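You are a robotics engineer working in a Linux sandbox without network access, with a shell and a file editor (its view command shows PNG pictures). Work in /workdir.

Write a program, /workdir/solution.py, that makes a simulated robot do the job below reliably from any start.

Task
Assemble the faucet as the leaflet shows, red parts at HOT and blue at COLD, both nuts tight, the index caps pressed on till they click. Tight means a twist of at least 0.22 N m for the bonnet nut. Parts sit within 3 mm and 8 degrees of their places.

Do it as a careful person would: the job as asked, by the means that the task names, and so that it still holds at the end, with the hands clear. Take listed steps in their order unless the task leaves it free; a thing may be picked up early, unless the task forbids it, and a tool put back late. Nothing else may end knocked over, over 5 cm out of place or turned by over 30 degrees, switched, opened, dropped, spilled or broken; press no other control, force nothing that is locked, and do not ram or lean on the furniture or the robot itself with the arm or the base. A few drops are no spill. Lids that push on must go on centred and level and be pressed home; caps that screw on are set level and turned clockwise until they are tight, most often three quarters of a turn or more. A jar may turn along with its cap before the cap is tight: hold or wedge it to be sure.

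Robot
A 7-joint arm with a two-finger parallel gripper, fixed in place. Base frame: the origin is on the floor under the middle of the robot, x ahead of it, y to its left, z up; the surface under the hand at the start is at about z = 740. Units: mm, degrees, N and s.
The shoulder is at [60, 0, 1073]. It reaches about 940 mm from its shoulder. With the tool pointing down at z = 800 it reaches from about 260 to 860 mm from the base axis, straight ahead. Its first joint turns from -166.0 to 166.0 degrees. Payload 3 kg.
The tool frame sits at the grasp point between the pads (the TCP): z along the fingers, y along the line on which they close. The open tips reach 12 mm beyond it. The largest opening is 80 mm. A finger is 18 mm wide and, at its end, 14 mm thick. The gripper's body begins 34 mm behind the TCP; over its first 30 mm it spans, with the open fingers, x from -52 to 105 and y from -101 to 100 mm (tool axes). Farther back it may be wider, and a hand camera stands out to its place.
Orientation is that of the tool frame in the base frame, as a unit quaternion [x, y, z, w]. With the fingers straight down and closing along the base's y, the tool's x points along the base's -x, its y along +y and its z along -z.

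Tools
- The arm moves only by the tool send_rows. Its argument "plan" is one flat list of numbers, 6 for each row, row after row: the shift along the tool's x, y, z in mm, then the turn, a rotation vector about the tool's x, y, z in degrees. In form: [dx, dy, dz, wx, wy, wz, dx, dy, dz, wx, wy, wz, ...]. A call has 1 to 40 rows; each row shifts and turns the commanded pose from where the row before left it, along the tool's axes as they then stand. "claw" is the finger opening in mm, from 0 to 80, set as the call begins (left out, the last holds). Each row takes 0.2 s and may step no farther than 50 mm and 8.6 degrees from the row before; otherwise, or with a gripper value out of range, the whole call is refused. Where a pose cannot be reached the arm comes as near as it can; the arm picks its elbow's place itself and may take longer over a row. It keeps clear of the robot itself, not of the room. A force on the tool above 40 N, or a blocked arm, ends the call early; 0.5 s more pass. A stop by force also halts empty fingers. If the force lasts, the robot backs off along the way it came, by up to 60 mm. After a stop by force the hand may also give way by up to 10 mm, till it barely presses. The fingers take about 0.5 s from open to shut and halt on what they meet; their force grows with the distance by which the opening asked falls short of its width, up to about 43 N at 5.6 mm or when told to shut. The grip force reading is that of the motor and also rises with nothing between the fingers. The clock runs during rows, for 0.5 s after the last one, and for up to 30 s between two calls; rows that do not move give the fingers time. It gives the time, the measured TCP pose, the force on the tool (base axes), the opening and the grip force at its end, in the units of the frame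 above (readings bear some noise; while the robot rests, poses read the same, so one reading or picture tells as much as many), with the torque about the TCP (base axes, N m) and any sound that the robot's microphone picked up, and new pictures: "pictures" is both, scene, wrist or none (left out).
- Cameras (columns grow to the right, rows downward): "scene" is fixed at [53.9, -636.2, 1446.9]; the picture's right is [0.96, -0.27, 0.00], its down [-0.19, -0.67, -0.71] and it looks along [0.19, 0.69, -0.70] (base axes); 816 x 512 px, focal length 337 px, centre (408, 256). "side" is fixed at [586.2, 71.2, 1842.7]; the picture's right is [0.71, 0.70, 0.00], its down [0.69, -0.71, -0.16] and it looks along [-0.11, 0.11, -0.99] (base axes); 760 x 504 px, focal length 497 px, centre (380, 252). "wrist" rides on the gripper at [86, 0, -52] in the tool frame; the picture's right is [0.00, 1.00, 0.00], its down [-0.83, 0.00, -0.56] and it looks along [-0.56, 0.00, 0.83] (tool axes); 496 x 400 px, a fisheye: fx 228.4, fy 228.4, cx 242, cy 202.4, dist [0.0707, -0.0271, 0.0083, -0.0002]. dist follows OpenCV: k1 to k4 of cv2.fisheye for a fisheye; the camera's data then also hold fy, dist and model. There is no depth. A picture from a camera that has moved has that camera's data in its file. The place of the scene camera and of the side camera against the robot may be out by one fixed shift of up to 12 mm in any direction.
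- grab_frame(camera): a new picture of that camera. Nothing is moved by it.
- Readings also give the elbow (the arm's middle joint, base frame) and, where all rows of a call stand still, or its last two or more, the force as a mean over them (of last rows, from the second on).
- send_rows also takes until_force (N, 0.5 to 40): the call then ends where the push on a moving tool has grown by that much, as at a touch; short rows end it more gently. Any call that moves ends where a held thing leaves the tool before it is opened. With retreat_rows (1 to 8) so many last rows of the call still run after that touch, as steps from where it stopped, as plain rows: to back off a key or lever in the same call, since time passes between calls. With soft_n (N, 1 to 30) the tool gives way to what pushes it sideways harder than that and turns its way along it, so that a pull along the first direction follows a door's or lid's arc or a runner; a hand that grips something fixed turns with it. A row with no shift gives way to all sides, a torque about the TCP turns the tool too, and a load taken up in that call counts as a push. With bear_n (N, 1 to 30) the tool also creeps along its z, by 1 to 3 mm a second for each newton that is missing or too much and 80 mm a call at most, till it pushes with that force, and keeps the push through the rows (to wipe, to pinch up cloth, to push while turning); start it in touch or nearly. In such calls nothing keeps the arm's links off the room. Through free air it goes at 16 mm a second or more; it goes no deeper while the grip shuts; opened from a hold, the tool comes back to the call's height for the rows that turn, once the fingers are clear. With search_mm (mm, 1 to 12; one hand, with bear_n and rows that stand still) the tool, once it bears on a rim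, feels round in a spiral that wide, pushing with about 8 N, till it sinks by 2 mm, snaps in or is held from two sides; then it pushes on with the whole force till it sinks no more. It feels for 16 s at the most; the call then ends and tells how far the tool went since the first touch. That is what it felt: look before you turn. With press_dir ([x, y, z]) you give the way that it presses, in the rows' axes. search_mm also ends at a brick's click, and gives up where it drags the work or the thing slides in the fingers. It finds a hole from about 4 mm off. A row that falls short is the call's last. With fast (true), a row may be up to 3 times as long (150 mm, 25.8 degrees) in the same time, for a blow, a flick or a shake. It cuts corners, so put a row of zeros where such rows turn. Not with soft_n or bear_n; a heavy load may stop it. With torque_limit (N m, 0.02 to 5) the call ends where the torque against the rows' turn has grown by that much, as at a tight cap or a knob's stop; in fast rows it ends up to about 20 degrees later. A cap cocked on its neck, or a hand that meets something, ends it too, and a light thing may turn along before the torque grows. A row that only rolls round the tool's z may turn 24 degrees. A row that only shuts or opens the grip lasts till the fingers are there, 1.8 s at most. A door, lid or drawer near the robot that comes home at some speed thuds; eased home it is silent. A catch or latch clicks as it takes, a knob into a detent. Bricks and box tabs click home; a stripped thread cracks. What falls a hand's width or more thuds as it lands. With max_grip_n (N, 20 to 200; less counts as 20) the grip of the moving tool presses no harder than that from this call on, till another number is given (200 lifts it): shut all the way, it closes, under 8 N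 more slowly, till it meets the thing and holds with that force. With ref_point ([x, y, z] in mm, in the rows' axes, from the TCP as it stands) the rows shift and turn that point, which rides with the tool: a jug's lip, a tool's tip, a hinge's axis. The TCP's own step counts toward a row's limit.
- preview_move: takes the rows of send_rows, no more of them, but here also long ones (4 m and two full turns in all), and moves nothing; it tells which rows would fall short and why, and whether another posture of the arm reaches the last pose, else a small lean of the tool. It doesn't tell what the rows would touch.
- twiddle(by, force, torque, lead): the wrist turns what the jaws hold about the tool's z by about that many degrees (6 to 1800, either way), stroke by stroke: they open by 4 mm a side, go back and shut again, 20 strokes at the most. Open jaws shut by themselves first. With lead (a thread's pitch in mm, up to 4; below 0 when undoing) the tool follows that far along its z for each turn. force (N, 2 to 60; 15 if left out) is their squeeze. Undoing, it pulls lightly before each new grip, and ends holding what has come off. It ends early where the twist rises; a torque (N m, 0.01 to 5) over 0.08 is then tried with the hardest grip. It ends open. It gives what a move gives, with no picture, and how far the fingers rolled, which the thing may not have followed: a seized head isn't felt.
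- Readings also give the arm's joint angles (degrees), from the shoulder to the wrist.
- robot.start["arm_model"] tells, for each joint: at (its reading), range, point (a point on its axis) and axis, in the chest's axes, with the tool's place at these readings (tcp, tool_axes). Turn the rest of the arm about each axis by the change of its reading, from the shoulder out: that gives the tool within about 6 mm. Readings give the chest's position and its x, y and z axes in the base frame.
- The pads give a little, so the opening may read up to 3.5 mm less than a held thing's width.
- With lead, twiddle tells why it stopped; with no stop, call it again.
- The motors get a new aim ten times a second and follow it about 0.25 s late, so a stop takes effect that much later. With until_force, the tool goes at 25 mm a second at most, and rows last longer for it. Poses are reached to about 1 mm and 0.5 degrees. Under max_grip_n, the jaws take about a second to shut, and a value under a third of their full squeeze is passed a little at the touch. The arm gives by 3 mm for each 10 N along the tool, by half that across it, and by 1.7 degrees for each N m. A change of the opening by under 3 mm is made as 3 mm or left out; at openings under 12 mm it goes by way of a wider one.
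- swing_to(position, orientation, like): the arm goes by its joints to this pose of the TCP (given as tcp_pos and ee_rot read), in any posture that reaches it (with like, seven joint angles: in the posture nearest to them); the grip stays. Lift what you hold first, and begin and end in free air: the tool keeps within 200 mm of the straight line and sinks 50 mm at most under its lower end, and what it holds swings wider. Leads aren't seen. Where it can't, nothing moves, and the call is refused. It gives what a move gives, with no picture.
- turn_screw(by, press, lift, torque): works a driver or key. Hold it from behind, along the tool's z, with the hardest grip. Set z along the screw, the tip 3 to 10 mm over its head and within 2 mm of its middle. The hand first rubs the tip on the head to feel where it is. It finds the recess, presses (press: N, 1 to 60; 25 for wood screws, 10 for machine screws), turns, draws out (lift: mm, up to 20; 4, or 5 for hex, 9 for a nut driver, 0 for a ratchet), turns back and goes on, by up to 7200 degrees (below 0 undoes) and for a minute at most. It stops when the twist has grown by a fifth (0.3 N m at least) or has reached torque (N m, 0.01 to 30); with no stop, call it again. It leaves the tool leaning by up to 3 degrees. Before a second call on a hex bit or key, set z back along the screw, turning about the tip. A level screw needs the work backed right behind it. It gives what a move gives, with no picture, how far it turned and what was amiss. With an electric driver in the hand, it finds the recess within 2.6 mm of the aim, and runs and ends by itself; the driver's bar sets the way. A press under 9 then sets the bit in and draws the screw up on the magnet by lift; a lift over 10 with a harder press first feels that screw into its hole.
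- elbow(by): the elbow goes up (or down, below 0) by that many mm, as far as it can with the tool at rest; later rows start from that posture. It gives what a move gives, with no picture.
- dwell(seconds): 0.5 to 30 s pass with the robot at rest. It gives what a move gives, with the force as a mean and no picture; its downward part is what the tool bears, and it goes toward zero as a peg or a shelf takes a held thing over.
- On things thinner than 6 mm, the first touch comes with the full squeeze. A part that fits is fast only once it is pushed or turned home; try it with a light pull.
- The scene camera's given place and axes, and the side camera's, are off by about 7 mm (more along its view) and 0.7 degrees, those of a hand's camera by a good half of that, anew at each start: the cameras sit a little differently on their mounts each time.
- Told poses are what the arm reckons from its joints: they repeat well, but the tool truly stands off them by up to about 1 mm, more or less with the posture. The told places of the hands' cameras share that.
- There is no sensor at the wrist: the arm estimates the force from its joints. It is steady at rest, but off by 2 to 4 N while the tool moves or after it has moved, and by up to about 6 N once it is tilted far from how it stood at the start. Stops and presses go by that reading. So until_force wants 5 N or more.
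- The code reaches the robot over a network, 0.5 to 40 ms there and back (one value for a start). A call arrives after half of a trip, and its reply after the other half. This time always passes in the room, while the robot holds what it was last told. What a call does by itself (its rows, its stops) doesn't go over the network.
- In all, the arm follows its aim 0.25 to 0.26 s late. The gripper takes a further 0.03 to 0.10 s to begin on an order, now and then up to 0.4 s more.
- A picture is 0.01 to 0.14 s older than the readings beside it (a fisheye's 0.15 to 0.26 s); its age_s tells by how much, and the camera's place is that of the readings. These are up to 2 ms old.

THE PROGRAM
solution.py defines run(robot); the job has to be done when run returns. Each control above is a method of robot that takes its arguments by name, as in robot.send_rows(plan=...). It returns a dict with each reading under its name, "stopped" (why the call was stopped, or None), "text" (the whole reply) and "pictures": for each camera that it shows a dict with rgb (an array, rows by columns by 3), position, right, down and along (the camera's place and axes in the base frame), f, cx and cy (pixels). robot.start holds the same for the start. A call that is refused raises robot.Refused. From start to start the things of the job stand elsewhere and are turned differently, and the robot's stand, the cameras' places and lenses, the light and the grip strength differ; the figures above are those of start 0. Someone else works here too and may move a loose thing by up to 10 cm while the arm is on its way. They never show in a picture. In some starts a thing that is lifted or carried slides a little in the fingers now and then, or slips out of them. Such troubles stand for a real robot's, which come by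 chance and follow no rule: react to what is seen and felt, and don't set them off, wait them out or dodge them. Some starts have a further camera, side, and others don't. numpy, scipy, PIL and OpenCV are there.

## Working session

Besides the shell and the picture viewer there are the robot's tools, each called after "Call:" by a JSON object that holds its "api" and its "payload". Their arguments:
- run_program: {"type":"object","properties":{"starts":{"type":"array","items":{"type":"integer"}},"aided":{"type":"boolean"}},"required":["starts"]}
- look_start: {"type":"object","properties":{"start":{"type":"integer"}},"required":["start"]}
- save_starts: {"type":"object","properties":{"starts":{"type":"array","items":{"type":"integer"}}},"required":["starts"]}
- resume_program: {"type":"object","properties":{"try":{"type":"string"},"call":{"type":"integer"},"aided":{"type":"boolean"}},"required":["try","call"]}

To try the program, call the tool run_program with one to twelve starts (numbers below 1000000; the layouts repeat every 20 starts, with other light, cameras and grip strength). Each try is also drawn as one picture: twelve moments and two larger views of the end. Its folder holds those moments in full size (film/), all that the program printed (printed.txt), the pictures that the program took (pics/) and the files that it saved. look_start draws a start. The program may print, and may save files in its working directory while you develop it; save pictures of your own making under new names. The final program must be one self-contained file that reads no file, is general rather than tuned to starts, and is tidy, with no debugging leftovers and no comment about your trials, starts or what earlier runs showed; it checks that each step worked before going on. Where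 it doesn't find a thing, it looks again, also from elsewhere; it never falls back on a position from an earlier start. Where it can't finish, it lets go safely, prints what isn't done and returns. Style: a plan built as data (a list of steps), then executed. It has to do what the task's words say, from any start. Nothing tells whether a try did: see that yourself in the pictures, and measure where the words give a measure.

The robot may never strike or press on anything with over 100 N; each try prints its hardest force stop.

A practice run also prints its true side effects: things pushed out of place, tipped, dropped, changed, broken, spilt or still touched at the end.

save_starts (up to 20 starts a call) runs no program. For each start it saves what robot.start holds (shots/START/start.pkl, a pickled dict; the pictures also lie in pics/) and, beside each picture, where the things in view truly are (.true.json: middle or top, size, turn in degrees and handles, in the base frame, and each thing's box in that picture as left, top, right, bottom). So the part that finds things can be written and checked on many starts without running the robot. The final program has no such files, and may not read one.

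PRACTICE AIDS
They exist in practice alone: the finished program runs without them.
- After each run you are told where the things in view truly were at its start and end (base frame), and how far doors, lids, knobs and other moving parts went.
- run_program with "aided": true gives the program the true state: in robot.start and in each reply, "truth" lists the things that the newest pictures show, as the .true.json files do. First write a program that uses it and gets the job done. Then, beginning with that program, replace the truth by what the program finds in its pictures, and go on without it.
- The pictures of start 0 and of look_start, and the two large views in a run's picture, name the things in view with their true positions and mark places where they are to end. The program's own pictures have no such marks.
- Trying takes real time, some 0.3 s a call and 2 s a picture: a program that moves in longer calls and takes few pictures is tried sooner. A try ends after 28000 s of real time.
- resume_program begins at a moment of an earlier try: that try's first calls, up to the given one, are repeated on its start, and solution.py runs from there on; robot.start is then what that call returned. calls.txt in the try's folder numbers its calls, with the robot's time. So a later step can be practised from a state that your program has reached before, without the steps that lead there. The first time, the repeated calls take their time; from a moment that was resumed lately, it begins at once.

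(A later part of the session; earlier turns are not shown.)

```bash
cd /workdir/dev; cat src/a_head.py src/b_view.py src/c_shapes.py
```

```text
"""Assemble a two-handle faucet from the loose parts on the table, as its leaflet shows.

The wrist camera finds the faucet, calibrates its own mount on the granite slab and maps
the table. PLAN then lists the parts in the leaflet's order. Each one is measured from
close by, gripped, watched in the hand, fitted by feel and checked in its place.
Units: mm, degrees, N and N m, in the robot's base frame.
"""
from dataclasses import dataclass, field
from functools import lru_cache
from itertools import chain, combinations, product

import cv2
import numpy as np
from scipy.ndimage import gaussian_filter
from scipy.optimize import least_squares
from scipy.spatial import cKDTree
from scipy.spatial.transform import Rotation

TABLE = 740.0
SHOULDER = np.array([60.0, 0.0, 1073.0])
UP = np.array([0.0, 0.0, 1.0])

# The faucet's own frame has x towards the leaflet, and y along the two valve necks.
SLAB_TOP, SLAB_HALF = TABLE + 25, (60.0, 120.0)
DECK_TOP, DECK_HALF = TABLE + 47, (28.0, 83.0)
NECK_TOP, NECK_Y = TABLE + 59.5, 51.0
STEM_TOP = DECK_TOP + 64
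LABEL_X, LABEL_Y = -46.0, 70.5
ROD_HOLE_X = 19.3
FRONT_LIMIT = -215.0  # parts are kept behind this x, well clear of the table's edge


class Failed(Exception):
    """A step could not be done."""


class Missing(Failed):
    """Nor can it be at another try, for a part is nowhere to be found."""


def turn(axis, degrees):
    return Rotation.from_euler(axis, degrees, degrees=True).as_matrix()


def wrap(degrees):
    return (degrees + 180.0) % 360.0 - 180.0


def bearing(vector):
    return float(np.degrees(np.arctan2(vector[1], vector[0])))


def heading(yaw):
    return turn("z", yaw)[:, 0]


def at_height(point, z):
    return np.array([point[0], point[1], z], float)


def unit(vector):
    return vector / (np.linalg.norm(vector, axis=-1, keepdims=True) + 1e-9)


def ramp(value, low, high):
    """0 at `low`, 1 at `high`, and level beyond them."""
    return np.clip((value - low) / (high - low), 0.0, 1.0)


def best_of(rated):
    """The item with the highest rating among (rating, item) pairs, or None."""
    return max(rated, key=lambda pair: pair[0], default=(0, None))[1]


def first(items):
    """The first item that isn't None, or None."""
    return next(filter(None, items), None)


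def circle(radius, z=0.0, count=24):
    angle = (np.arange(count) + 0.5) * 2 * np.pi / count
    return np.stack([radius * np.cos(angle), radius * np.sin(angle), np.full(count, float(z))], 1)


@dataclass
class Pose:
    p: np.ndarray
    R: np.ndarray = field(default_factory=lambda: np.eye(3))

    def __matmul__(self, other):
        return Pose(self.p + self.R @ other.p, self.R @ other.R)

    def inverse(self):
        return Pose(-self.R.T @ self.p, self.R.T)

    def out(self, points):
        """Points of this frame, in the frame around it."""
        return np.asarray(points, float) @ self.R.T + self.p

    def into(self, points):
        return (np.asarray(points, float) - self.p) @ self.R

    def moved(self, motion):
        """After a shift and a turn (a rotation vector), both in its own axes."""
        return self @ Pose(motion[:3], Rotation.from_rotvec(motion[3:], degrees=True).as_matrix())

    def motion_to(self, other):
        step = self.inverse() @ other
        return np.r_[step.p, Rotation.from_matrix(step.R).as_rotvec(degrees=True)]

    def shifted(self, shift):
        return Pose(self.p + shift, self.R)

    def at_z(self, z):
        return Pose(at_height(self.p, z), self.R)

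    @property
    def tilt(self):
        return float(np.degrees(np.arccos(np.clip(self.R[2, 2], -1, 1))))


def hand_axes(yaw, lean=0.0):
    """Fingers down, the camera looking along `yaw`; a lean swings the camera's side up."""
    return turn("z", yaw) @ turn("y", lean) @ np.diag([-1.0, 1.0, -1.0])


def hand_yaw(axes):
    return bearing([axes[1, 1], -axes[0, 1]])


# ---------------------------------------------------------------- pictures

CAMERA_AT = np.array([86.0, 0.0, -52.0])
CAMERA_AXES = Rotation.from_matrix([[0, -0.827, -0.562], [1, 0, 0], [0, -0.562, 0.827]]).as_matrix()


class View:
    """A wrist picture with the pose from which it was taken."""

    def __init__(self, picture, opening, mount, wood=None):
        self.focal = np.array([picture["f"], picture.get("fy", picture["f"])])
        self.centre = np.array([picture["cx"], picture["cy"]])
        self.dist = np.array(picture["dist"], float)
        axes = np.array([picture["right"], picture["down"], picture["along"]]).T
        self.told = Pose(np.array(picture["position"], float), Rotation.from_matrix(axes).as_matrix())
        self.tool = self.told @ Pose(CAMERA_AT, CAMERA_AXES).inverse()
        self.set_mount(mount)
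        self.rgb = np.asarray(picture["rgb"])[..., :3].astype(np.float32)
        log = np.log(cv2.GaussianBlur(self.rgb, (0, 0), 0.9) + 8)
        tint = log[..., [0, 2]] - log[..., [1]]
        self.clear = self.clear_of_hand(opening)
        if wood is None:
            warm = (tint[..., 0] - tint[..., 1] > 0.4) & (self.clear > 0)
            wood = np.median(tint[warm], 0) if warm.sum() > 2000 else np.array([0.3, -0.37])
        self.wood = wood
        self.colour = np.dstack([tint - wood, log.mean(2)]).astype(np.float32)
        self.shades = shades_of(self.colour, self.clear)
        down, right = np.gradient(self.colour, axis=(0, 1))
        self.edges = np.dstack([(a * b).sum(2) for a, b in ((right, right), (right, down), (down, down))])

    def set_mount(self, mount):
        """Correct the told camera pose by a shift and a turn in the camera's axes."""
        self.camera = self.told.moved(mount)

    def stretch(self, angle):
        return 1 + angle ** 2 * np.polyval(self.dist[::-1], angle ** 2)

    def project(self, points):
        q = self.camera.into(points)
        radius = np.hypot(q[..., 0], q[..., 1]) + 1e-9
        angle = np.minimum(np.arctan2(radius, q[..., 2]), 1.7)
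        return self.centre + self.focal * q[..., :2] * (angle * self.stretch(angle) / radius)[..., None]

    def ray(self, pixels):
        d = (np.asarray(pixels, float) - self.centre) / self.focal
        radius = np.hypot(d[..., 0], d[..., 1]) + 1e-9
        angle = radius
        for _ in range(8):
            angle = radius / self.stretch(angle)
        return np.concatenate([d * (np.sin(angle) / radius)[..., None], np.cos(angle)[..., None]], -1) @ self.camera.R.T

    def on_plane(self, pixels, z):
        ray = self.ray(pixels)
        return self.camera.p + ray * ((z - self.camera.p[2]) / np.minimum(ray[..., 2], -1e-3))[..., None]

    def clear_of_hand(self, opening):
        """1 where the picture shows the room, 0 at the hand and outside the lens's circle."""
        mask = np.zeros(self.rgb.shape[:2], np.uint8)
        cv2.circle(mask, tuple(int(c) for c in self.centre), int(1.13 * self.focal[0]), 1, -1)
        edge = self.project(self.tool.out([[30, y, -32] for y in range(-100, 101, 10)]))
        body = np.vstack([edge, [[2000, edge[-1, 1]], [2000, 2000], [-2000, 2000], [-2000, edge[0, 1]]]])
        cv2.fillPoly(mask, [body.astype(np.int32)], 0)
        for side in (-1, 1):
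            corners = [[x, side * (opening / 2 + y), z] for x in (-10, 10) for y, z in
                       ((0, 12), (14, 12), (0, -36), (27, -22), (27, -36))]
            self.blot(mask, self.tool.out(corners))
        return mask.astype(np.float32)

    def blot(self, mask, points):
        """Clear the mask where the body that these points span shows."""
        cv2.fillConvexPoly(mask, cv2.convexHull(self.project(points).astype(np.int32)), 0)

    def keep_new(self, before, known):
        """Blank the known things, and all that an earlier view from the same pose showed already."""
        then = before.project(self.on_plane(np.indices(self.clear.shape)[::-1].transpose(1, 2, 0), SLAB_TOP))
        self.clear *= self.sample(before.clear, then) > 0.99
        change = self.colour - self.sample(before.colour, then)
        new = ramp(np.linalg.norm(change - np.median(change[self.clear > 0], 0), axis=2), 0.1, 0.25)
        for thing in known:
            for rings in zip(thing.kind.profile, thing.kind.profile[1:]):
                self.blot(new, thing.pose.out(np.vstack([circle(radius + 2, z) for radius, z in rings])))
        self.shades = {material: shade * new for material, shade in self.shades.items()}
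        self.edges *= cv2.GaussianBlur(cv2.dilate(new, None), (0, 0), 1)[..., None] ** 4

    @staticmethod
    def sample(image, pixels):
        """The image at an array of pixels of any shape."""
        flat = np.asarray(pixels, np.float32).reshape(-1, 2)
        grid = np.resize(flat, (len(flat) // 1024 + 1, 1024, 2))
        values = cv2.remap(image, grid, None, cv2.INTER_LINEAR)
        return values.reshape(-1, *image.shape[2:])[:len(flat)].reshape(pixels.shape[:-1] + image.shape[2:])

    def shows(self, points):
        return self.sample(self.clear, self.project(points)) > 0.5


def shades_of(colour, clear):
    """How much each pixel looks like each material, from 0 to 1."""
    red, blue, light = np.moveaxis(colour, 2, 0)
    wood = ramp(np.hypot(red, blue), 0.28, 0.14)
    weight = wood * clear + 1e-4
    wood_light = cv2.GaussianBlur(light * weight, (0, 0), 30) / cv2.GaussianBlur(weight, (0, 0), 30)
    return {"red": ramp(red, 0.15, 0.4) * ramp(blue, -0.15, 0.05),
            "blue": ramp(blue - red, 0.9, 1.3),
            "brass": ramp(-blue - 0.5 * red, 0.18, 0.4),
            "grey": ramp(blue - red, 0.22, 0.4) * ramp(blue - red, 1.0, 0.8),
            "dark": ramp(wood_light - light, 0.15, 0.45),
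            "wood": wood}


def blend(views, points, material):
    """How much each point looks like the material, over the views that show it."""
    total, count = 0.0, 1e-3
    for view in views:
        pixels = view.project(points)
        clear = view.sample(view.clear, pixels)
        total, count = total + clear * view.sample(view.shades[material], pixels), count + clear
    return total / count


def plane_grid(frame, half, step):
    """Points on a frame's xy plane; rows run along its x, columns along its y."""
    x, y = np.meshgrid(*(np.arange(-h, h + step / 2, step) for h in half), indexing="ij")
    return frame.out(np.stack([x, y, np.zeros_like(x)], -1))


def peaks(score, spacing, least):
    """The local maxima of a score map, best first."""
    score = score.astype(np.float32)
    top = (score >= cv2.dilate(score, np.ones((spacing, spacing), np.uint8))) & (score > least)
    found = []
    for cell in sorted(map(tuple, np.argwhere(top)), key=lambda c: -score[c]):
        if all(max(abs(cell[0] - c[0]), abs(cell[1] - c[1])) > spacing // 2 for c in found):
            found.append(cell)
    return found


def summit(score):
    """Where a score map is highest, to a fraction of a cell; None if that is on its border."""
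    i, j = np.unravel_index(np.argmax(score), score.shape)
    if not (0 < i < score.shape[0] - 1 and 0 < j < score.shape[1] - 1):
        return None
    lines = score[i - 1:i + 2, j], score[i, j - 1:j + 2]
    return np.array([i, j]) + [(a - c) / (2 * (a - 2 * b + c) - 1e-9) for a, b, c in lines]
# ---------------------------------------------------------------- round things and their outlines

@dataclass(frozen=True)
class Kind:
    """A round thing, with its origin at the middle of its foot and z along its axis."""
    name: str
    profile: tuple  # (radius, height), from the foot up
    rims: tuple = ()  # further circles that may show, as (radius, height)
    shade: str = ""  # the material that shows however it rests
    marks: tuple = ()  # (material, radius, height) of circles that show that material while it stands
    hub: float = 0.0  # the height of the middle of its bulk
    grip: float = 0.0  # the TCP's height over the foot when it is held upright
    bore: float = 0.0  # the radius of the hollow that goes right through it
    wall: float = 0.0  # the opening at which the fingers hold it by its wall, if they can
    contrast: float = 0.1  # the least score of its outline where it shows well
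    flipped: float = 0.87  # the weight that its upside-down outline gets against those of its other poses
    rest: float = 0.0  # the height of its foot over the table while it waits
    slope: float = 0.0  # of its axis when it lies on its side

    @property
    def height(self):
        return self.profile[-1][1]

    @property
    def radius(self):
        return max(radius for radius, _ in self.profile)

    @property
    def extent(self):
        """How far it reaches from its hub."""
        return max(np.hypot(radius, z - self.hub) for radius, z in self.profile)

    @property
    def width(self):
        """Its width between the pads."""
        return 2 * float(self.radius_at(self.grip - np.arange(11)).max())

    def radius_at(self, heights):
        radii, levels = np.transpose(self.profile)
        return np.interp(heights, levels, radii, left=0, right=0)

    @lru_cache(maxsize=None)
    def surface(self):
        """Points on its mantle, no more than some 6 mm apart."""
        heights = np.r_[np.arange(0, self.height, 6), [z for _, z in self.profile]]
        return np.vstack([circle(r, z, int(r) + 4) for r, z in zip(self.radius_at(heights), heights)])

    def outline(self, eye):
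        """Points on the edges that show from `eye`, and the edges' directions there."""
        points = [circle(radius, z, int(3 * radius) + 8) for radius, z in self.profile + self.rims]
        directions = [unit(np.cross(UP, ring)) for ring in points]
        away = np.hypot(*eye[:2])
        for (low, high), side in product(zip(self.profile, self.profile[1:]), (-1, 1)):
            count = int((high[1] - low[1]) / 2 * away / np.linalg.norm(eye))
            if away > 2 * low[0] and count > 1:
                limb = turn("z", bearing(eye) + side * np.degrees(np.arccos(low[0] / away)))
                points.append(np.linspace(limb @ [low[0], 0, low[1]], limb @ [high[0], 0, high[1]], count + 2)[1:-1])
                directions.append(np.tile(unit(points[-1][1] - points[-1][0]), (count, 1)))
        points, directions = np.vstack(points), np.vstack(directions)
        sight = points[:, None] + unit(eye - points)[:, None] * np.arange(1, 90, 1.0)[:, None]
        radial = np.hypot(sight[..., 0], sight[..., 1])
        shown = ~((radial < self.radius_at(sight[..., 2]) - 0.2) & (radial > self.bore + 0.2)).any(1)
        return points[shown], directions[shown]

    def tipping(self, degrees):
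        """The motions that tip it about its hub, round its x and its y."""
        shift = np.radians(degrees) * self.hub
        return np.array([[0, shift, 0, degrees, 0, 0], [-shift, 0, 0, 0, degrees, 0]])


def cartridge(colour):
    return Kind(f"{colour} cartridge", ((9.5, 0), (9.5, 22), (4, 22.1), (4, 64)), shade=colour,
                marks=((colour, 7, 11), ("brass", 1.5, 56)), hub=11, grip=50)


def cap(colour):
    return Kind(f"{colour} cap", ((9.4, 0), (9.4, 13), (7.9, 15)), rims=((4.4, 0),), shade=colour,
                marks=((colour, 5, 9), (colour, 2, 14)), hub=7.5, grip=18.5, flipped=1.2)


RED_CARTRIDGE, BLUE_CARTRIDGE, RED_CAP, BLUE_CAP = cartridge("red"), cartridge("blue"), cap("red"), cap("blue")
NUT = Kind("bonnet nut", ((18.1, 0), (18.1, 20)), rims=((4.8, 20), (13.5, 0)), shade="brass",
           marks=(("brass", 13, 12),), hub=10, grip=23.5, flipped=1.2)
COLLAR = Kind("collar", ((24.5, 0), (22.5, 26)), rims=((20, 26), (19.5, 0)), shade="grey",
              marks=(("dark", 10, 22),), hub=13, grip=30, bore=20, wall=6)
KNOB = Kind("knob", ((22.5, 0), (25.2, 11), (25.2, 21), (21.3, 31), (17, 34)), rims=((10.2, 34), (3.5, 0)),
            shade="grey", marks=(("grey", 18, 20),), hub=17, grip=22, contrast=0.055, flipped=0.75)
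ROD = Kind("lift rod", ((2, 0), (2, 76), (6.9, 76.1), (6.9, 89), (4.9, 91)), shade="grey",
           marks=(("grey", 3, 90), ("wood", 14, 90)), hub=84, grip=84, rest=5, slope=3.7)
ROD_BLOCK = Kind("rod block", ((36, 0), (36, 30), (18, 30.1)))
NECK = Kind("valve neck", ((13.6, 0), (13.6, NECK_TOP - DECK_TOP)), rims=((10.2, NECK_TOP - DECK_TOP),))
SEARCH_ORDER = (RED_CARTRIDGE, BLUE_CARTRIDGE, NUT, KNOB, RED_CAP, BLUE_CAP, COLLAR, ROD)  # the most distinct first


@dataclass(eq=False)
class Thing:
    kind: Kind
    pose: Pose
    fallen: bool = False  # whether it may rest any way up

    @property
    def hub(self):
        return self.pose.out([0, 0, self.kind.hub])

    @property
    def upright(self):
        return self.pose.tilt < 20

    @property
    def lying(self):
        return 20 <= self.pose.tilt < 160

    def points(self):
        return self.pose.out(self.kind.surface())

    def gap(self, points):
        """How far the points stay from the cylinder round it; below 0 where one is inside."""
        x, y, z = self.pose.into(points).T
        return np.maximum(np.hypot(x, y) - self.kind.radius, np.abs(z - self.kind.height / 2) - self.kind.height / 2).min()


def edge_strengths(view, kind, pose, motions):
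    """For each motion of the pose and each point of the outline, how well an edge in the picture follows it."""
    points, directions = kind.outline(pose.into(view.camera.p))
    pixels = view.project(pose.out(points))
    shown = view.sample(view.clear, pixels) > 0.99
    if shown.sum() < 10:
        return np.zeros((len(motions), 1))
    a, b = unit(view.project(pose.out(points + 0.1 * directions)) - pixels)[shown].T
    turns = Rotation.from_rotvec(motions[:, 3:], degrees=True).as_matrix()
    moved = points[shown] @ turns.transpose(0, 2, 1) + motions[:, None, :3]
    xx, xy, yy = np.moveaxis(view.sample(view.edges, view.project(pose.out(moved))), -1, 0)
    along = a * a * xx + 2 * a * b * xy + b * b * yy
    return np.abs(xx + yy - along) ** 0.25 - np.abs(along) ** 0.25


def best_fit(views, kind, pose, freedoms, count):
    """Of a lattice of poses round this one, that whose outline fits the views best, and its score.

    Each row of `freedoms` is a motion that the pose may make, at most, in either direction.
    """
    motions = np.array(list(product(np.linspace(-1, 1, count), repeat=len(freedoms)))) @ freedoms
    scores = np.mean([edge_strengths(view, kind, pose, motions).mean(1) for view in views], 0)
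    return pose.moved(motions[np.argmax(scores)]), scores.max()


def align(views, kind, pose, freedoms):
    """The same on ever finer lattices."""
    for scale, count in ((1.0, 25 if len(freedoms) < 3 else 15), (0.15, 9), (0.04, 7)):
        pose, score = best_fit(views, kind, pose, scale * freedoms, count)
    return pose, score


def sideways(reach):
    return np.eye(6)[:2] * reach


def slid(view, kind, hold):
    """The held thing's new pose in the tool frame, where it has clearly slid or swung between the pads; or None."""
    pivot = np.array([0, 0, kind.grip - 6])
    slides = np.array(list(product(np.arange(-2, 28.1, 1), np.arange(-32, 32.1, 2))))
    motions = np.array([[*(pivot - turn("y", swing) @ (pivot + drop * UP)), 0, swing, 0] for drop, swing in slides])
    scores = edge_strengths(view, kind, view.tool @ hold, motions).mean(1)
    if scores[(np.abs(slides) <= (2, 4)).all(1)].max() < 0.7 * scores.max():
        return hold.moved(motions[np.argmax(scores)])
    return None


def shows_at(view, kind, pose):
    """Whether both the outline and the material of such a thing show at this pose."""
    pose, outline = align([view], kind, pose, sideways(5))
    return outline > kind.contrast and blend([view], pose.out(kind.surface()), kind.shade).mean() > 0.2


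def evidence(views, thing):
    """How much of the pictures' edges the thing explains; an edge that fails to show counts against it."""
    return sum((edge_strengths(view, thing.kind, thing.pose, np.zeros((1, 6))) - 0.05).sum() for view in views)


def resting_poses(kind, spot):
    """The ways to rest with the hub over a spot, upright first: each a pose and the motions it is unsure by."""
    yield Pose(spot + kind.rest * UP), sideways(12)
    if kind.height < 2 * kind.radius:
        yield Pose(spot + kind.height * UP, turn("x", 180)), sideways(12)
    for yaw in range(0, 360, 30):
        axes = turn("z", yaw) @ turn("y", 90 - kind.slope)
        yield Pose(spot + kind.radius * UP - kind.hub * axes[:, 2], axes), np.vstack([np.eye(6)[1:3] * 12, kind.tipping(15)[0]])


def identify(views, kind, spot):
    """The thing of this kind that rests near the spot, whichever way up, or None."""
    rated = []
    for pose, freedoms in resting_poses(kind, spot):
        pose, outline = align(views, kind, pose, freedoms)
        thing = Thing(kind, pose)
        if outline > 0.07 and blend(views, thing.points(), kind.shade).mean() > 0.08:
            rated.append((evidence(views, thing) * (1.0 if thing.upright or thing.lying else kind.flipped), thing))
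    return best_of(rated)


def identify_askew(views, kind, hub):
    """The thing of this kind that has its hub near this point, at whatever slant, or None."""
    views, shifts, rough, rated = [view for view in views if view.shows(hub)], np.eye(6)[:3], [], []
    for tilt in range(0, 181, 20) if len(views) > 2 else ():
        for yaw in np.arange(0, 350, 20 / max(np.sin(np.radians(tilt)), 0.01)):
            axes = turn("z", yaw) @ turn("y", tilt)
            rough.append(best_fit(views, kind, Pose(hub - kind.hub * axes[:, 2], axes), 14 * shifts, 9))
    for pose, outline in sorted(rough, key=lambda fit: -fit[1])[:10]:
        for freedoms in 3 * (kind.tipping(12), 3 * shifts):
            pose, outline = best_fit(views, kind, pose, freedoms, 9)
        if outline > 0.07:
            rated.append((outline, Thing(kind, pose, fallen=True)))
    return best_of(rated)


def ring_mean(views, grid, material, radius, z):
    """How much a ring round each cell of the grid, lifted by z, shows the material."""
    step = np.linalg.norm((grid[0, 1] - grid[0, 0])[:2])
    size = int(radius / step) + 1
    x, y = np.mgrid[-size:size + 1, -size:size + 1] * step
    ring = ramp(np.abs(np.hypot(x, y) - radius), step, 0)
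    return cv2.filter2D(blend(views, grid + z * UP, material), -1, ring / ring.sum())


def on_wood(views, grid, kind):
    """How much the table's wood surrounds a thing of this kind at each cell of the grid."""
    return ramp(ring_mean(views, grid, "wood", kind.radius + 14, 0), 0.15, 0.5)


def find_standing(views, grid, free, wanted):
    """What looks like the wanted kinds, standing on the `free` cells of a table grid; the likeliest first."""
    found = []
    for kind in sorted(set(wanted), key=SEARCH_ORDER.index):
        likely = np.min([ring_mean(views, grid, material, radius, kind.rest + z) for material, radius, z in kind.marks], 0)
        likely = cv2.GaussianBlur(likely * on_wood(views, grid, kind), (0, 0), 1) * free
        candidates = []
        for cell in peaks(likely, 9, 0.2)[:45]:
            pose = Pose(grid[cell] + kind.rest * UP)
            near = [view for view in views if view.shows(pose.out([[0, 0, 0], [0, 0, kind.height]])).all()
                    and np.linalg.norm((view.camera.p - pose.p)[:2]) < 430]
            if near:
                pose, outline = align(near, kind, pose, sideways(10))
                marks = min(blend(near, pose.out(circle(radius, z)), material).mean() for material, radius, z in kind.marks)
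                if outline > 0.06 and marks > 0.3:
                    candidates.append((outline * marks, Thing(kind, pose)))
        found += [thing for _, thing in sorted(candidates, key=lambda candidate: -candidate[0])]
    return found


def sift(things, wanted):
    """The first of the things that make up the wanted kinds without standing in each other's places."""
    kept = []
    for thing in things:
        if sum(other.kind is thing.kind for other in kept) < wanted.count(thing.kind) and all(
                np.linalg.norm((thing.hub - other.hub)[:2]) > thing.kind.radius + other.kind.radius - 5 for other in kept):
            kept.append(thing)
    return kept
```

```bash
cd /workdir/dev; cat src/d_faucet.py src/e_scene.py src/f_arm.py
```

```text
# ---------------------------------------------------------------- the faucet

def spot_faucet(view):
    """The faucet's frame as one picture shows it: two brass necks on a grey slab, with wood all round. Or None."""
    grid = plane_grid(Pose(at_height(view.camera.p, NECK_TOP - 6)), (800, 800), 4)
    brass = cv2.GaussianBlur(view.sample(view.shades["brass"] * view.clear, view.project(grid)), (0, 0), 2.0)
    spots = [at_height(grid[cell], SLAB_TOP) for cell in peaks(brass, 9, 0.25)[:16]]
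    local = plane_grid(Pose(np.zeros(3)), (84, 150), 6).reshape(-1, 3)
    margin = np.max(np.abs(local[:, :2]) - SLAB_HALF, 1)
    rated = []
    for left, right in product(spots, spots):
        frame = Pose((left + right) / 2, turn("z", bearing(left - right) - 90))
        if abs(np.linalg.norm(left - right) - 2 * NECK_Y) > 14 or frame.R[:, 0] @ (frame.p - SHOULDER) < 0:
            continue
        slab, around = (points[view.shows(points)] for points in (frame.out(local[margin < -4]), frame.out(local[margin > 14])))
        if len(slab) > 0.7 * np.sum(margin < -4) and len(around) > 0.4 * np.sum(margin > 14):
            stone = np.mean(blend([view], slab, "grey") - blend([view], slab, "wood"))
            if stone > 0.5 and blend([view], around, "wood").mean() > 0.45:
                rated.append((stone, frame))
    return best_of(rated)


def read_labels(views, frame):
    """The side of the red HOT label, +1 or -1 along the faucet's y."""
    label = plane_grid(Pose(np.array([LABEL_X, LABEL_Y, 0])), (6, 16), 2).reshape(-1, 3)
    labels = frame.out([label, label * [1, -1, 1]])
    contrast = np.subtract(*(blend(views, labels, "red") - blend(views, labels, "blue")).mean(1))
    if abs(contrast) < 0.15:
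        raise Failed("the HOT and COLD labels do not show")
    return int(np.sign(contrast))


def calibrate(views, frame):
    """The correction of the camera's mount that makes all views agree on the slab's speckles."""
    spots = [(x, y) for x in (-45, 45) for y in range(-100, 101, 25)] + [(x, y) for x in (-15, 15) for y in (-103, 103)]
    half, mount = 12, np.zeros(6)
    for reach in (22, 4):
        window = plane_grid(Pose(np.zeros(3)), (half + reach,) * 2, 1.0)
        pairs = []
        for spot in spots:
            tiles = {}
            for view in views:
                pixels = view.project(frame.out(window + [*spot, 0]))
                if view.sample(view.clear, pixels[reach:-reach, reach:-reach]).min() > 0.5:
                    tile = view.sample(view.rgb[..., 1].copy(), pixels)
                    tiles[view] = cv2.GaussianBlur(tile, (0, 0), 0.9) - cv2.GaussianBlur(tile, (0, 0), 4)
            for one, other in combinations(tiles, 2):
                match = cv2.matchTemplate(tiles[other], tiles[one][reach:-reach, reach:-reach], cv2.TM_CCOEFF_NORMED)
                shift = summit(match) if match.max() > 0.6 else None
                if shift is not None:
                    ends = frame.out([[*spot, 0], [*(spot + shift - reach), 0]])
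                    pairs.append([views.index(one), *one.project(ends[0]), views.index(other), *other.project(ends[1])])
        if len(pairs) < 20:
            raise Failed("the slab shows too little to calibrate the camera on")
        sightings = np.reshape(pairs, (-1, 3))

        def mismatch(guess):
            points = np.zeros((len(sightings), 3))
            for index, view in enumerate(views):
                view.set_mount(guess)
                own = sightings[:, 0] == index
                points[own] = view.on_plane(sightings[own, 1:], SLAB_TOP)
            return np.r_[(points[::2] - points[1::2])[:, :2].ravel(), guess[:3] * 0.02, guess[3:] * 0.2]

        for scale in (3.0, 0.3):
            mount = least_squares(mismatch, mount, loss="cauchy", f_scale=scale).x
        mismatch(mount)
    return mount


def measure_necks(frame, views):
    """The faucet's frame from its two necks; `views` holds, for each side, views from above that neck."""
    necks = {}
    for side in (1, -1):
        guess = Pose(at_height(frame.out([0, side * NECK_Y, 0]), DECK_TOP))
        pose, score = align(views[side], NECK, guess, sideways(18))
        if score < 0.12:
            raise Failed("a valve neck does not show")
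        necks[side] = pose.p
    if abs(np.linalg.norm(necks[1] - necks[-1]) - 2 * NECK_Y) > 3:
        raise Failed("the valve necks are not as far apart as they should be")
    return Pose(at_height((necks[1] + necks[-1]) / 2, SLAB_TOP), turn("z", bearing(necks[1] - necks[-1]) - 90))


def spot_leaflet(views, frame):
    """The middle of the leaflet's front edge, with x towards its back, or None."""
    paper = np.zeros((13, 93), bool)
    paper[6:, 4:-4] = True
    kernel = np.where(paper, 1 / paper.sum(), -1 / (~paper).sum())
    best, best_score = None, 0.3
    for yaw in range(-30, 31, 2):
        axes = frame.R @ turn("z", yaw)
        grid = plane_grid(Pose(at_height(frame.out([200, 0, 0]), TABLE), axes), (160, 450), 5)
        score = cv2.filter2D(blend(views, grid, "grey"), -1, kernel, borderType=cv2.BORDER_REPLICATE)
        if score.max() > best_score:
            best, best_score = Pose(grid[np.unravel_index(np.argmax(score), score.shape)], axes), score.max()
    return best
# ---------------------------------------------------------------- room for the hand

def sheet(corner, along, across, spacing):
    """Points that cover a parallelogram."""
    a, b = (np.linspace(0, 1, int(np.linalg.norm(side) / spacing) + 2) for side in (along, across))
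    return (np.array(corner) + a[:, None, None] * along + b[:, None] * across).reshape(-1, 3)


def faucet_points(frame):
    """Points on the slab, the deck, the spout with its aerator, and the necks."""
    faces = [sheet([-x, -y, z], [2 * x, 0, 0], [0, 2 * y, 0], 8)
             for (x, y), z in ((SLAB_HALF, SLAB_TOP), (DECK_HALF, DECK_TOP), ((12, 140), TABLE + 8))]
    faces += [sheet([9, -14, NECK_TOP - depth], [-122, 0, 19.5], [0, 28, 0], 7) for depth in (4, 14, 24)]
    faces.append(circle(10, DECK_TOP - 4) - [100, 0, 0])
    faces += [circle(14, NECK_TOP) + [0, y, 0] for y in (-NECK_Y, NECK_Y)]
    return frame.at_z(0).out(np.vstack(faces))


def leaflet_points(edge):
    """Points on the leaflet's sloping face and the sides of its stand, with a margin."""
    faces = [sheet([-10, -218, 0], [193, 0, 265], [0, 436, 0], 14)]
    faces += [sheet([-10 + run, y, 0], [0, 0, run * 265 / 193], [14, 0, 0], 14) for run in range(20, 200, 28) for y in (-218, 218)]
    return edge.out(np.vstack(faces))


def hand_boxes(opening):
    """Centres and half sizes, in the tool frame, of boxes round the fingers, the gripper, the camera and the flange."""
    fingers = [[[-9, side * opening / 2, z], [9, side * (opening / 2 + thickness), z + 23]]
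               for side in (-1, 1) for z, thickness in ((-11, 14), (-34, 18))]
    corners = np.array(fingers + [[[-18, -98, -70], [18, 98, -34]], [[-32, -101, -100], [32, 101, -70]],
                                  [[-54, -22, -100], [0, 22, -43]], [[0, -20, -100], [105, 20, -68]],
                                  [[62, -20, -100], [105, 20, -45]], [[-55, -90, -260], [55, 90, -100]]])
    return corners.mean(1), np.ptp(corners, axis=1) / 2


def wrist_centre(pose):
    """The wrist lies 207 mm behind the TCP and 88 mm aside, towards the shoulder."""
    flange = pose.out([0, 0, -207])
    inward = SHOULDER - flange
    return flange + 88 * unit(inward - (inward @ pose.R[:, 2]) * pose.R[:, 2])


def headroom(pose, opening):
    """The height of the hand's or the wrist's lowest point over the table."""
    centres, halves = hand_boxes(opening)
    return min(*(pose.out(centres)[:, 2] - halves @ np.abs(pose.R[2])), wrist_centre(pose)[2] - 80) - TABLE


def clearance(points, pose, opening):
    """The least gap between the points and the hand or the wrist; the table must not be grazed at all."""
    if headroom(pose, opening) < 2:
        return -np.inf
    wrist = wrist_centre(pose)
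    across = unit(np.cross(pose.R[:, 2], SHOULDER - wrist))
    balls = wrist - 65 * across, wrist + 65 * across, wrist + 110 * unit(SHOULDER + 80 * UP - wrist)
    gap = min(np.linalg.norm(points - ball, axis=1).min() for ball in balls) - 65
    (centres, halves), local = hand_boxes(opening), pose.into(points)
    beyond = np.abs(local[np.abs(local[:, :2]).max(1) < 140, None] - centres) - halves
    return np.min(np.linalg.norm(np.maximum(beyond, 0), axis=2) + np.minimum(beyond.max(2), 0), initial=gap)
# ---------------------------------------------------------------- the arm

TWISTS = (-60.0, 190.0)  # the hand's yaw against the arm's bearing, as far as the wrist turns freely
REST = [0.0] * 6
PLAY = 11.0  # by which the open fingers are wider than what they are to grip


def azimuth(point):
    return bearing(point - SHOULDER)


def twist(pose):
    middle = np.mean(TWISTS)
    return wrap(hand_yaw(pose.R) - azimuth(pose.p) - middle) + middle


def within_reach(pose):
    return np.linalg.norm(wrist_centre(pose) - SHOULDER) < 712


def awkwardness(pose):
    """Grows as the wrist turns from the middle of its range, and as the hand comes close to the robot's body."""
    return (twist(pose) / 70 - 1) ** 2 + max(380 - np.linalg.norm((pose.p - SHOULDER)[:2]), 0) / 15


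def drawn_in(pose, radius):
    """The pose, brought no farther than `radius` from the arm's first axis."""
    outward = at_height(pose.p - SHOULDER, 0)
    return pose.shifted(-unit(outward) * max(np.linalg.norm(outward) - radius, 0))


def between(start, goal, step, swing):
    """Poses along the straight way to `goal`, turning the way round that the wrist allows."""
    roll = twist(goal) - twist(start) + wrap(azimuth(goal.p) - azimuth(start.p))
    rest = Rotation.from_matrix((turn("z", roll) @ start.R).T @ goal.R).as_rotvec()
    angle = np.hypot(roll, np.degrees(np.linalg.norm(rest)))
    count = int(np.ceil(max(np.linalg.norm(goal.p - start.p) / step, angle / swing, 1)))
    return [Pose(start.p + t * (goal.p - start.p), turn("z", t * roll) @ start.R @ Rotation.from_rotvec(t * rest).as_matrix())
            for t in np.arange(1, count + 1) / count]


class Arm:
    """Moves to poses in the base frame, keeps the newest readings, and keeps track of what it holds."""

    def __init__(self, robot):
        self.robot, self.clicks = robot, 0
        self.held = None
        self.hold, self.span = None, 0.0  # the held thing's pose in the tool frame, and its width between the pads
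        self.read(robot.start)
        self.aim = self.pose

    def read(self, reply):
        self.pose = Pose(np.array(reply["tcp_pos"], float), Rotation.from_quat(reply["ee_rot"]).as_matrix())
        self.opening = reply["opening"]
        self.force = np.array(reply["ft_force"], float)
        self.torque = reply["wrist_torque"][2]
        self.upper_arm_roll = reply["joint angles"][2]
        self.text = reply["text"]
        self.clicks += "snap" in self.text
        self.stopped = bool(reply["stopped"]) or "out of reach" in self.text
        if self.stopped:
            self.aim = self.pose
        if self.held:
            self.held.pose = self.pose @ self.hold
            if self.opening < self.span / 2 or "left the tool" in self.text:
                thing, self.aim = self.held, self.pose
                thing.pose, thing.fallen = Pose(at_height(thing.hub, TABLE)), True
                self.open(self.span + PLAY)
                raise Failed(f"the {thing.kind.name} slipped out of the fingers")
        return reply

    def send(self, rows, **options):
        return self.read(self.robot.send_rows(plan=[float(value) for row in rows for value in row], **options))

    def move(self, *goals, step=45.0, swing=8.0, **options):
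        """Go to the goals in turn. False where the arm was stopped on the way."""
        poses = [self.aim]
        for goal in goals:
            if np.abs(poses[-1].motion_to(goal)).max() > 0.01:
                poses += poses[1:][-1:] + between(poses[-1], goal, step, swing)
        rows = [a.motion_to(b) for a, b in zip(poses, poses[1:])] or [REST]
        for done in range(0, len(rows), 40):
            self.send(rows[done:done + 40], **options)
            if self.stopped:
                return False
        self.aim = poses[-1]
        return True

    def lift(self, rise, **options):
        return self.move(self.aim.shifted(rise * UP), step=15, **options)

    def roll(self, degrees):
        """Turn the hand clockwise; the torque against that, as it then reads."""
        self.move(self.aim.moved(np.array([0, 0, 0, 0, 0, degrees])))
        return self.torque

    def lower(self, z, step=2.0, force=6.0):
        """Go straight down to z, or till something is touched. True at a touch."""
        above = self.aim
        if self.move(above.at_z(z), step=step, until_force=force):
            return False
        if "row's line" in self.text:
            self.aim = above.at_z(self.pose.p[2])
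        return True

    def feel_down(self, force, reach):
        """Bear straight down, and feel round for an opening."""
        self.send([REST] * 2, bear_n=force, search_mm=reach, press_dir=[float(value) for value in -self.aim.R[2]])
        self.aim = self.pose

    def shut(self, width, force=200):
        """Shut the fingers. True where they halt on something of this width."""
        self.send([REST] * 3, claw=0, max_grip_n=force)
        return abs(self.opening - width + 1) < 4

    def open(self, opening):
        """Let go. A jolt may halt the fingers, so they are asked again till they are open."""
        self.held = None
        for _ in range(4):
            self.send([REST] * 3, claw=float(opening))
            if self.opening > opening - 3.5 and not self.stopped:
                return
        raise Failed("the fingers do not open")

    def take(self, thing, level, span):
        """Grip the thing at this level of its axis. Unless they take it by its ends, the pads bring the axis into their plane."""
        if not self.shut(span):
            self.open(span + PLAY)
            raise Failed(f"the fingers did not close on the {thing.kind.name}")
        self.held, self.span, self.hold = thing, span, self.pose.inverse() @ thing.pose
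        if abs(self.hold.R[1, 2]) < 0.7:
            axes = turn("y", np.degrees(np.arctan2(self.hold.R[0, 2], self.hold.R[2, 2])))
            x, y, z = self.hold.out([0, 0, level])
            self.hold = Pose([x, np.sign(y) * (thing.kind.radius_at(level) - span / 2), z] - level * axes[:, 2], axes)

    def picture(self):
        """A wrist picture, taken once the hand has come to rest."""
        return self.send([REST], pictures="wrist")["pictures"]["wrist"]

    def settle(self):
        """In free air, bring the reckoned aim halfway to the measured pose."""
        self.aim = self.aim.moved(self.aim.motion_to(self.pose) / 2)

    def swing_to(self, pose):
        """Go to the pose by the joints, with the elbow straight over the line from shoulder to wrist."""
        self.read(self.robot.swing_to(position=pose.p.tolist(), orientation=Rotation.from_matrix(pose.R).as_quat().tolist(),
                                      like=[azimuth(pose.p), 0, 0, 130, 0, 60, -twist(pose)]))
        self.aim = self.pose if self.stopped else pose
```

```bash
cd /workdir/dev; cat src/i_job.py; cat build.py; cat log.py; cat t25.py
```

```text
# ---------------------------------------------------------------- the job

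ATTEMPTS = 12
NUT_TWIST = 0.26  # the 0.22 N m asked, and a margin for the noise in the reading
NUT_SQUEEZE = 32  # the pads then slip at about twice that twist, which spares the thread
FREE_STROKES = 5  # of the wrist, that a nut takes before it seats
PALM_LIMIT = TABLE + 79.5  # the lowest TCP height at which the palm clears a seated cartridge's stem
CLEAR_HEIGHT = TABLE + 145  # of the TCP, over the finished faucet


class Worker(Handler):
    """Does the steps of the plan."""

    def place_of(self, step):
        x, y = {"HOT": (0, self.hot_side * NECK_Y), "COLD": (0, -self.hot_side * NECK_Y), "centre": (ROD_HOLE_X, 0)}[step.place]
        return at_height(self.faucet.out([x, y, 0]), step.foot)

    def insert(self, step):
        """Carry the held part over its place and lower it home; where it catches, feel for the way in."""
        arm, kind, place = self.arm, step.kind, self.place_of(step)
        seats = [Pose(place, turn("z", yaw)) @ arm.hold.inverse() for yaw in YAWS]
        way = self.roomiest(([seat.at_z(max(seat.p[2], PALM_LIMIT))] for seat in seats), kind.width + PLAY, least=1)
        if way is None:
            raise Failed(f"there is no room for the hand at {step.place}")
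        seat, home = way[0], seats[0].p[2]
        if self.has_slid(self.look_from(seat.at_z(home + step.mouth - step.foot + 16))):
            raise Failed(f"the {kind.name} slid in the fingers")
        arm.clicks = 0
        bottom = max(home - 2, PALM_LIMIT)
        arm.move(seat.at_z(arm.aim.p[2] - 6))
        for coax in (lambda: arm.lower(bottom), lambda: arm.lower(bottom, step=1, force=10),
                     lambda: arm.feel_down(8, 4), lambda: arm.lower(bottom)):
            coax()
            if arm.pose.p[2] < seat.p[2] + step.slack:
                break
        if not -5 < arm.pose.p[2] - seat.p[2] < step.slack:
            raise Failed(f"the {kind.name} does not go into its place")

    def sits(self, thing):
        """Whether the thing shows in its place: from where the hand is, from straight above or from a slant."""
        above = at_height(thing.pose.p, LOOK_HEIGHT)
        poses = (self.camera_at(above - offset * heading(azimuth(above) + yaw), azimuth(above) + yaw)
                 for offset, yaw in ((0, 80), (86, 0), (86, 170)))
        views = chain([self.look()], map(self.look_from, poses))
        return any(shows_at(view, thing.kind, thing.pose) for view in views)

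    def fit(self, step):
        """Fetch the part, put it in its place, and see that it sits there."""
        seated = Thing(step.kind, Pose(self.place_of(step)))

        def left_there():
            return [thing for thing in self.loose if np.linalg.norm((thing.hub - seated.hub)[:2]) < 20]

        if not (left_there() and self.sits(seated)):
            self.fetch(step.kind)
            self.insert(step)
            self.let_go(CLEAR_HEIGHT)
            if not self.sits(seated):
                raise Failed(f"the {step.kind.name} does not show in its place")
        self.loose = [thing for thing in self.loose if thing not in left_there()]
        self.wanted.remove(step.kind)
        self.fitted.append(seated)

    def grip_nut(self):
        if not self.arm.shut(NUT.width, NUT_SQUEEZE):
            raise Failed("the fingers did not close on the nut")

    def snug(self):
        """One slow stroke that never turns back. True once the nut has, over 60 degrees, stood the twist again and again."""
        idle = np.mean([self.arm.roll(5) for _ in range(6)])
        self.grip_nut()
        resisted = []
        for index in range(36):
            if self.arm.roll(5) - idle > NUT_TWIST:
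                resisted.append(index)
            if len(resisted) > 2 and index >= resisted[0] + 12:
                return True
        return False

    def tighten(self, step):
        """Run the nut down its thread in quick strokes, then turn it on till the pads slip round it."""
        arm, place, opening = self.arm, at_height(self.place_of(step), PALM_LIMIT), NUT.width + PLAY
        start, end = (Pose(place, hand_axes(azimuth(place) + yaw)) for yaw in (TWISTS[1] - 20, TWISTS[0] + 20))
        self.travel(start.shifted(40 * UP), claw=opening)
        try:
            if arm.lower(place[2], step=4) and arm.pose.p[2] > place[2] + 2:
                raise Failed("the hand met something on its way down to the nut")
            for _ in range(FREE_STROKES):
                self.grip_nut()
                arm.move(end, swing=10)
                arm.open(opening)
                arm.move(start, swing=20)
            for _ in range(FREE_STROKES + 2):
                if self.snug():
                    return
                arm.open(opening)
                arm.move(start, swing=20)
            raise Failed("the nut does not get tight")
        finally:
            arm.open(opening)
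            arm.move(arm.aim.at_z(CLEAR_HEIGHT))

    def press(self, step):
        """Press the cap with the closed fingertips till it has clicked and is right down."""
        arm, home = self.arm, self.place_of(step) + (step.kind.height + 12) * UP
        way = self.roomiest(([Pose(home + 12 * UP, hand_axes(yaw))] for yaw in YAWS), 0)
        if way is None:
            raise Failed(f"there is no room for the hand at {step.place}")
        self.travel(way[0], claw=0)
        idle = arm.force[2]
        arm.lower(home[2] - 4, step=1, force=5)
        for _ in range(12):
            if arm.force[2] - idle > (18 if arm.clicks else 32):
                break
            arm.move(arm.aim.shifted(-2 * UP), step=1)
        down = -3 < arm.pose.p[2] - home[2] < 4.5
        arm.move(arm.aim.at_z(CLEAR_HEIGHT))
        if not (arm.clicks and down):
            raise Failed(f"the {step.kind.name} did not click home")
        arm.clicks = 0

    def map(self, step):
        self.map_table()

    def withdraw(self, step):
        self.travel(drawn_in(self.arm.aim.at_z(SURVEY_HEIGHT - 60), 520))

    def carry_out(self, step):
        """Try the step till it has worked; each try begins with an empty hand."""
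        for _ in range(ATTEMPTS):
            try:
                if self.arm.held:
                    self.arm.lift(70)
                    self.set_down()
                getattr(self, step.action)(step)
                return True
            except (Failed, self.arm.robot.Refused) as trouble:
                print(f"{step}: {trouble}")
                if isinstance(trouble, Missing):
                    break
        return False


@dataclass(frozen=True)
class Step:
    action: str
    kind: Kind = None
    place: str = ""
    foot: float = 0.0  # the height of the part's foot once the step is done
    mouth: float = STEM_TOP  # the height at which its foot first meets what takes it
    slack: float = 4.0  # by how much it may feel higher than that and still be home

    def __str__(self):
        return f"{self.action} the {self.kind.name} at {self.place}" if self.kind else self.action


PLAN = [
    Step("map"),
    Step("fit", RED_CARTRIDGE, "HOT", DECK_TOP, mouth=NECK_TOP),
    Step("fit", BLUE_CARTRIDGE, "COLD", DECK_TOP, mouth=NECK_TOP),
    Step("fit", NUT, "HOT", DECK_TOP + 12),
    Step("tighten", NUT, "HOT", DECK_TOP + 8),
    Step("fit", NUT, "COLD", DECK_TOP + 12),
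    Step("tighten", NUT, "COLD", DECK_TOP + 8),
    Step("fit", COLLAR, "HOT", DECK_TOP),
    Step("fit", COLLAR, "COLD", DECK_TOP),
    Step("fit", KNOB, "HOT", DECK_TOP + 28),
    Step("fit", KNOB, "COLD", DECK_TOP + 28),
    Step("fit", RED_CAP, "HOT", DECK_TOP + 59, slack=2),
    Step("press", RED_CAP, "HOT", DECK_TOP + 57),
    Step("fit", BLUE_CAP, "COLD", DECK_TOP + 59, slack=2),
    Step("press", BLUE_CAP, "COLD", DECK_TOP + 57),
    Step("fit", ROD, "centre", SLAB_TOP, mouth=DECK_TOP + 3),
]


def run(robot):
    worker = Worker(robot, [step.kind for step in PLAN if step.action == "fit"])
    for index, step in enumerate(PLAN):
        if not worker.carry_out(step):
            print("Not done:", "; ".join(map(str, PLAN[index:])))
            break
    worker.carry_out(Step("withdraw"))
import sys,glob
parts=[open(f).read().strip('\n') for f in sorted(glob.glob('/workdir/dev/src/*.py'))+['/workdir/dev/'+a for a in sys.argv[1:]]]
src='\n\n\n'.join(parts)+'\n'
compile(src,'solution.py','exec')
open('/workdir/solution.py','w').write(src); print(len(src.split('\n')),'lines')
import pickle, sys, traceback, builtins
_run = run
def run(robot):
    np.set_printoptions(suppress=True, precision=1, linewidth=200)
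    STD=('time_s','tcp_pos','ee_rot','ft_force','wrist_torque','opening','grasp_force','joint angles','elbow','joints allow','chest','mean force','stops so far')
    NM={'red valve cartridge':RED_CARTRIDGE,'blue valve cartridge':BLUE_CARTRIDGE,'red index cap':RED_CAP,'blue index cap':BLUE_CAP,'bonnet nut':NUT,'chrome collar':COLLAR,'acrylic knob':KNOB,'lift rod':ROD}
    out=open('log.txt','w'); calls=[]; W=[]; state={}
    def note(*a): builtins.print(*a,file=out); out.flush()
    def both(*a): builtins.print('[%d]'%(len(calls)-1),*a); note('**',*a)
    globals()['print']=both; globals()['note']=lambda *a: note('**',*a)
    init=Bench.__init__
    def init2(self,*a): W.append(self); init(self,*a)
    Bench.__init__=init2
    read=Arm.read
    def read2(self,r):
        h=self.held
        try: return read(self,r)
        finally: logit(self,r,h)
    def logit(self,r,h):
        f=sys._getframe(2); st=[]
        while f:
            if f.f_code.co_filename==read.__code__.co_filename and f.f_code.co_name not in('run','send','read2','picture','<genexpr>','<listcomp>','<lambda>','carry_out','map'): st.append(f.f_code.co_name)
            f=f.f_back
        ex=[l[:150].replace('the force on the tool changed by as much as was asked','touch').split('; the commanded')[0] for l in r['text'].split('\n') if not l.startswith(STD)]
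        hs=''
        if h and r.get('truth'):
            mid=self.hold.out([0,0,h.kind.height/2]); want=self.pose.out(mid); c=[t for t in r['truth'] if NM.get(t['name']) is h.kind]
            if c:
                t=min(c,key=lambda t:np.linalg.norm(t['centre']-want)); d=self.pose.into(t['centre'])-mid; dt=t['tilt']-(self.pose@self.hold).tilt
                hs='held %s off %s tilt %s/%.0f'%(h.kind.name,d,t['tilt'],dt)
                if self.held and state.get('h') is self.hold and (np.linalg.norm(d-state['d'])>3.5 or abs(dt-state['t'])>6.5): builtins.print('[%d] SLIDE'%len(calls),'<'.join(st[:3]),hs,'was',state['d'],'%.0f'%state['t'])
                state.update(h=self.hold,d=d,t=dt)
        note(len(calls),'%.1f'%r['time_s'],'<'.join(st),self.pose.p,'tw %.0f ln %.0f'%(twist(self.pose),180-self.pose.tilt),'o %.1f/%.0f'%(r['opening'],r['grasp_force']),'F',self.force,'Tz %.2f'%r['wrist_torque'][2],'q3 %.0f'%r['joint angles'][2],hs,'|'.join(ex))
        odd=[e for e in ex if not e.endswith('touch') and 'snap' not in e and ('tighten' not in st or 'open' not in st) and 'raise_elbow' not in st or 'heard' in e and 'snap' not in e or 'limit at' in e]
        if odd and 'feel_down' not in st and 'left the tool' not in ''.join(odd): builtins.print('[%d]'%len(calls),'<'.join(st[-3:]),self.pose.p,'|'.join(odd).replace('the tool went since the first touch','search')[:90])
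        pic=(r.get('pictures') or {}).get('wrist')
        calls.append(dict(st=st,t=r['time_s'],p=self.pose.p,R=self.pose.R,opening=r['opening'],truth=r.get('truth'),text=ex,held=h and (h.kind.name,self.hold.p,self.hold.R),
            pic=pic and dict(pic,rgb=cv2.imencode('.png',np.asarray(pic['rgb']))[1])))
    Arm.read=read2
    try: _run(robot)
    except Exception: builtins.print(traceback.format_exc()[-900:])
    w=W[0]
    pickle.dump(dict(calls=calls,mount=w.mount,wood=w.wood,hot=w.hot_side,frame=w.faucet and (w.faucet.p,w.faucet.R),leaflet=w.leaflet and (w.leaflet.p,w.leaflet.R)),open('log.pkl','wb'))
from fake import *
import time
print([(k.name,round(k.width,1)) for k in set(ALL)])
class Stop(Exception): pass
def cd(self,thing,hover,goal,span): raise Stop(goal,span!=thing.kind.width)
Handler.come_down=cd
for s in range(20):
    w=layout(s); out=[]; t0=time.time()
    for k in ALL:
        th=min((t for t in w.loose if t.kind is k),key=lambda t:np.linalg.norm(t.pose.p-w.faucet.p))
        how=''
        try:
            w.pick(th); how='D'; w.draw_out(th)
        except Stop as e:
            ln=180-e.args[0].tilt
            how+='W'*e.args[1]
            if ln>1 or how: out.append('%s %s%d tw%d'%(k.name,how,round(ln),twist(e.args[0])))
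        except Failed as e: out.append('!!'+str(e))
        w.loose.remove(th); j=ALL.index(k)+(ALL.count(k)==2 and not any(t.kind is k for t in w.loose)); st=[s for s in PLAN if s.action=='fit'][j]; w.fitted.append(Thing(k,Pose(w.place_of(st))))
    print(s,'%.1fs'%(time.time()-t0),out)
```

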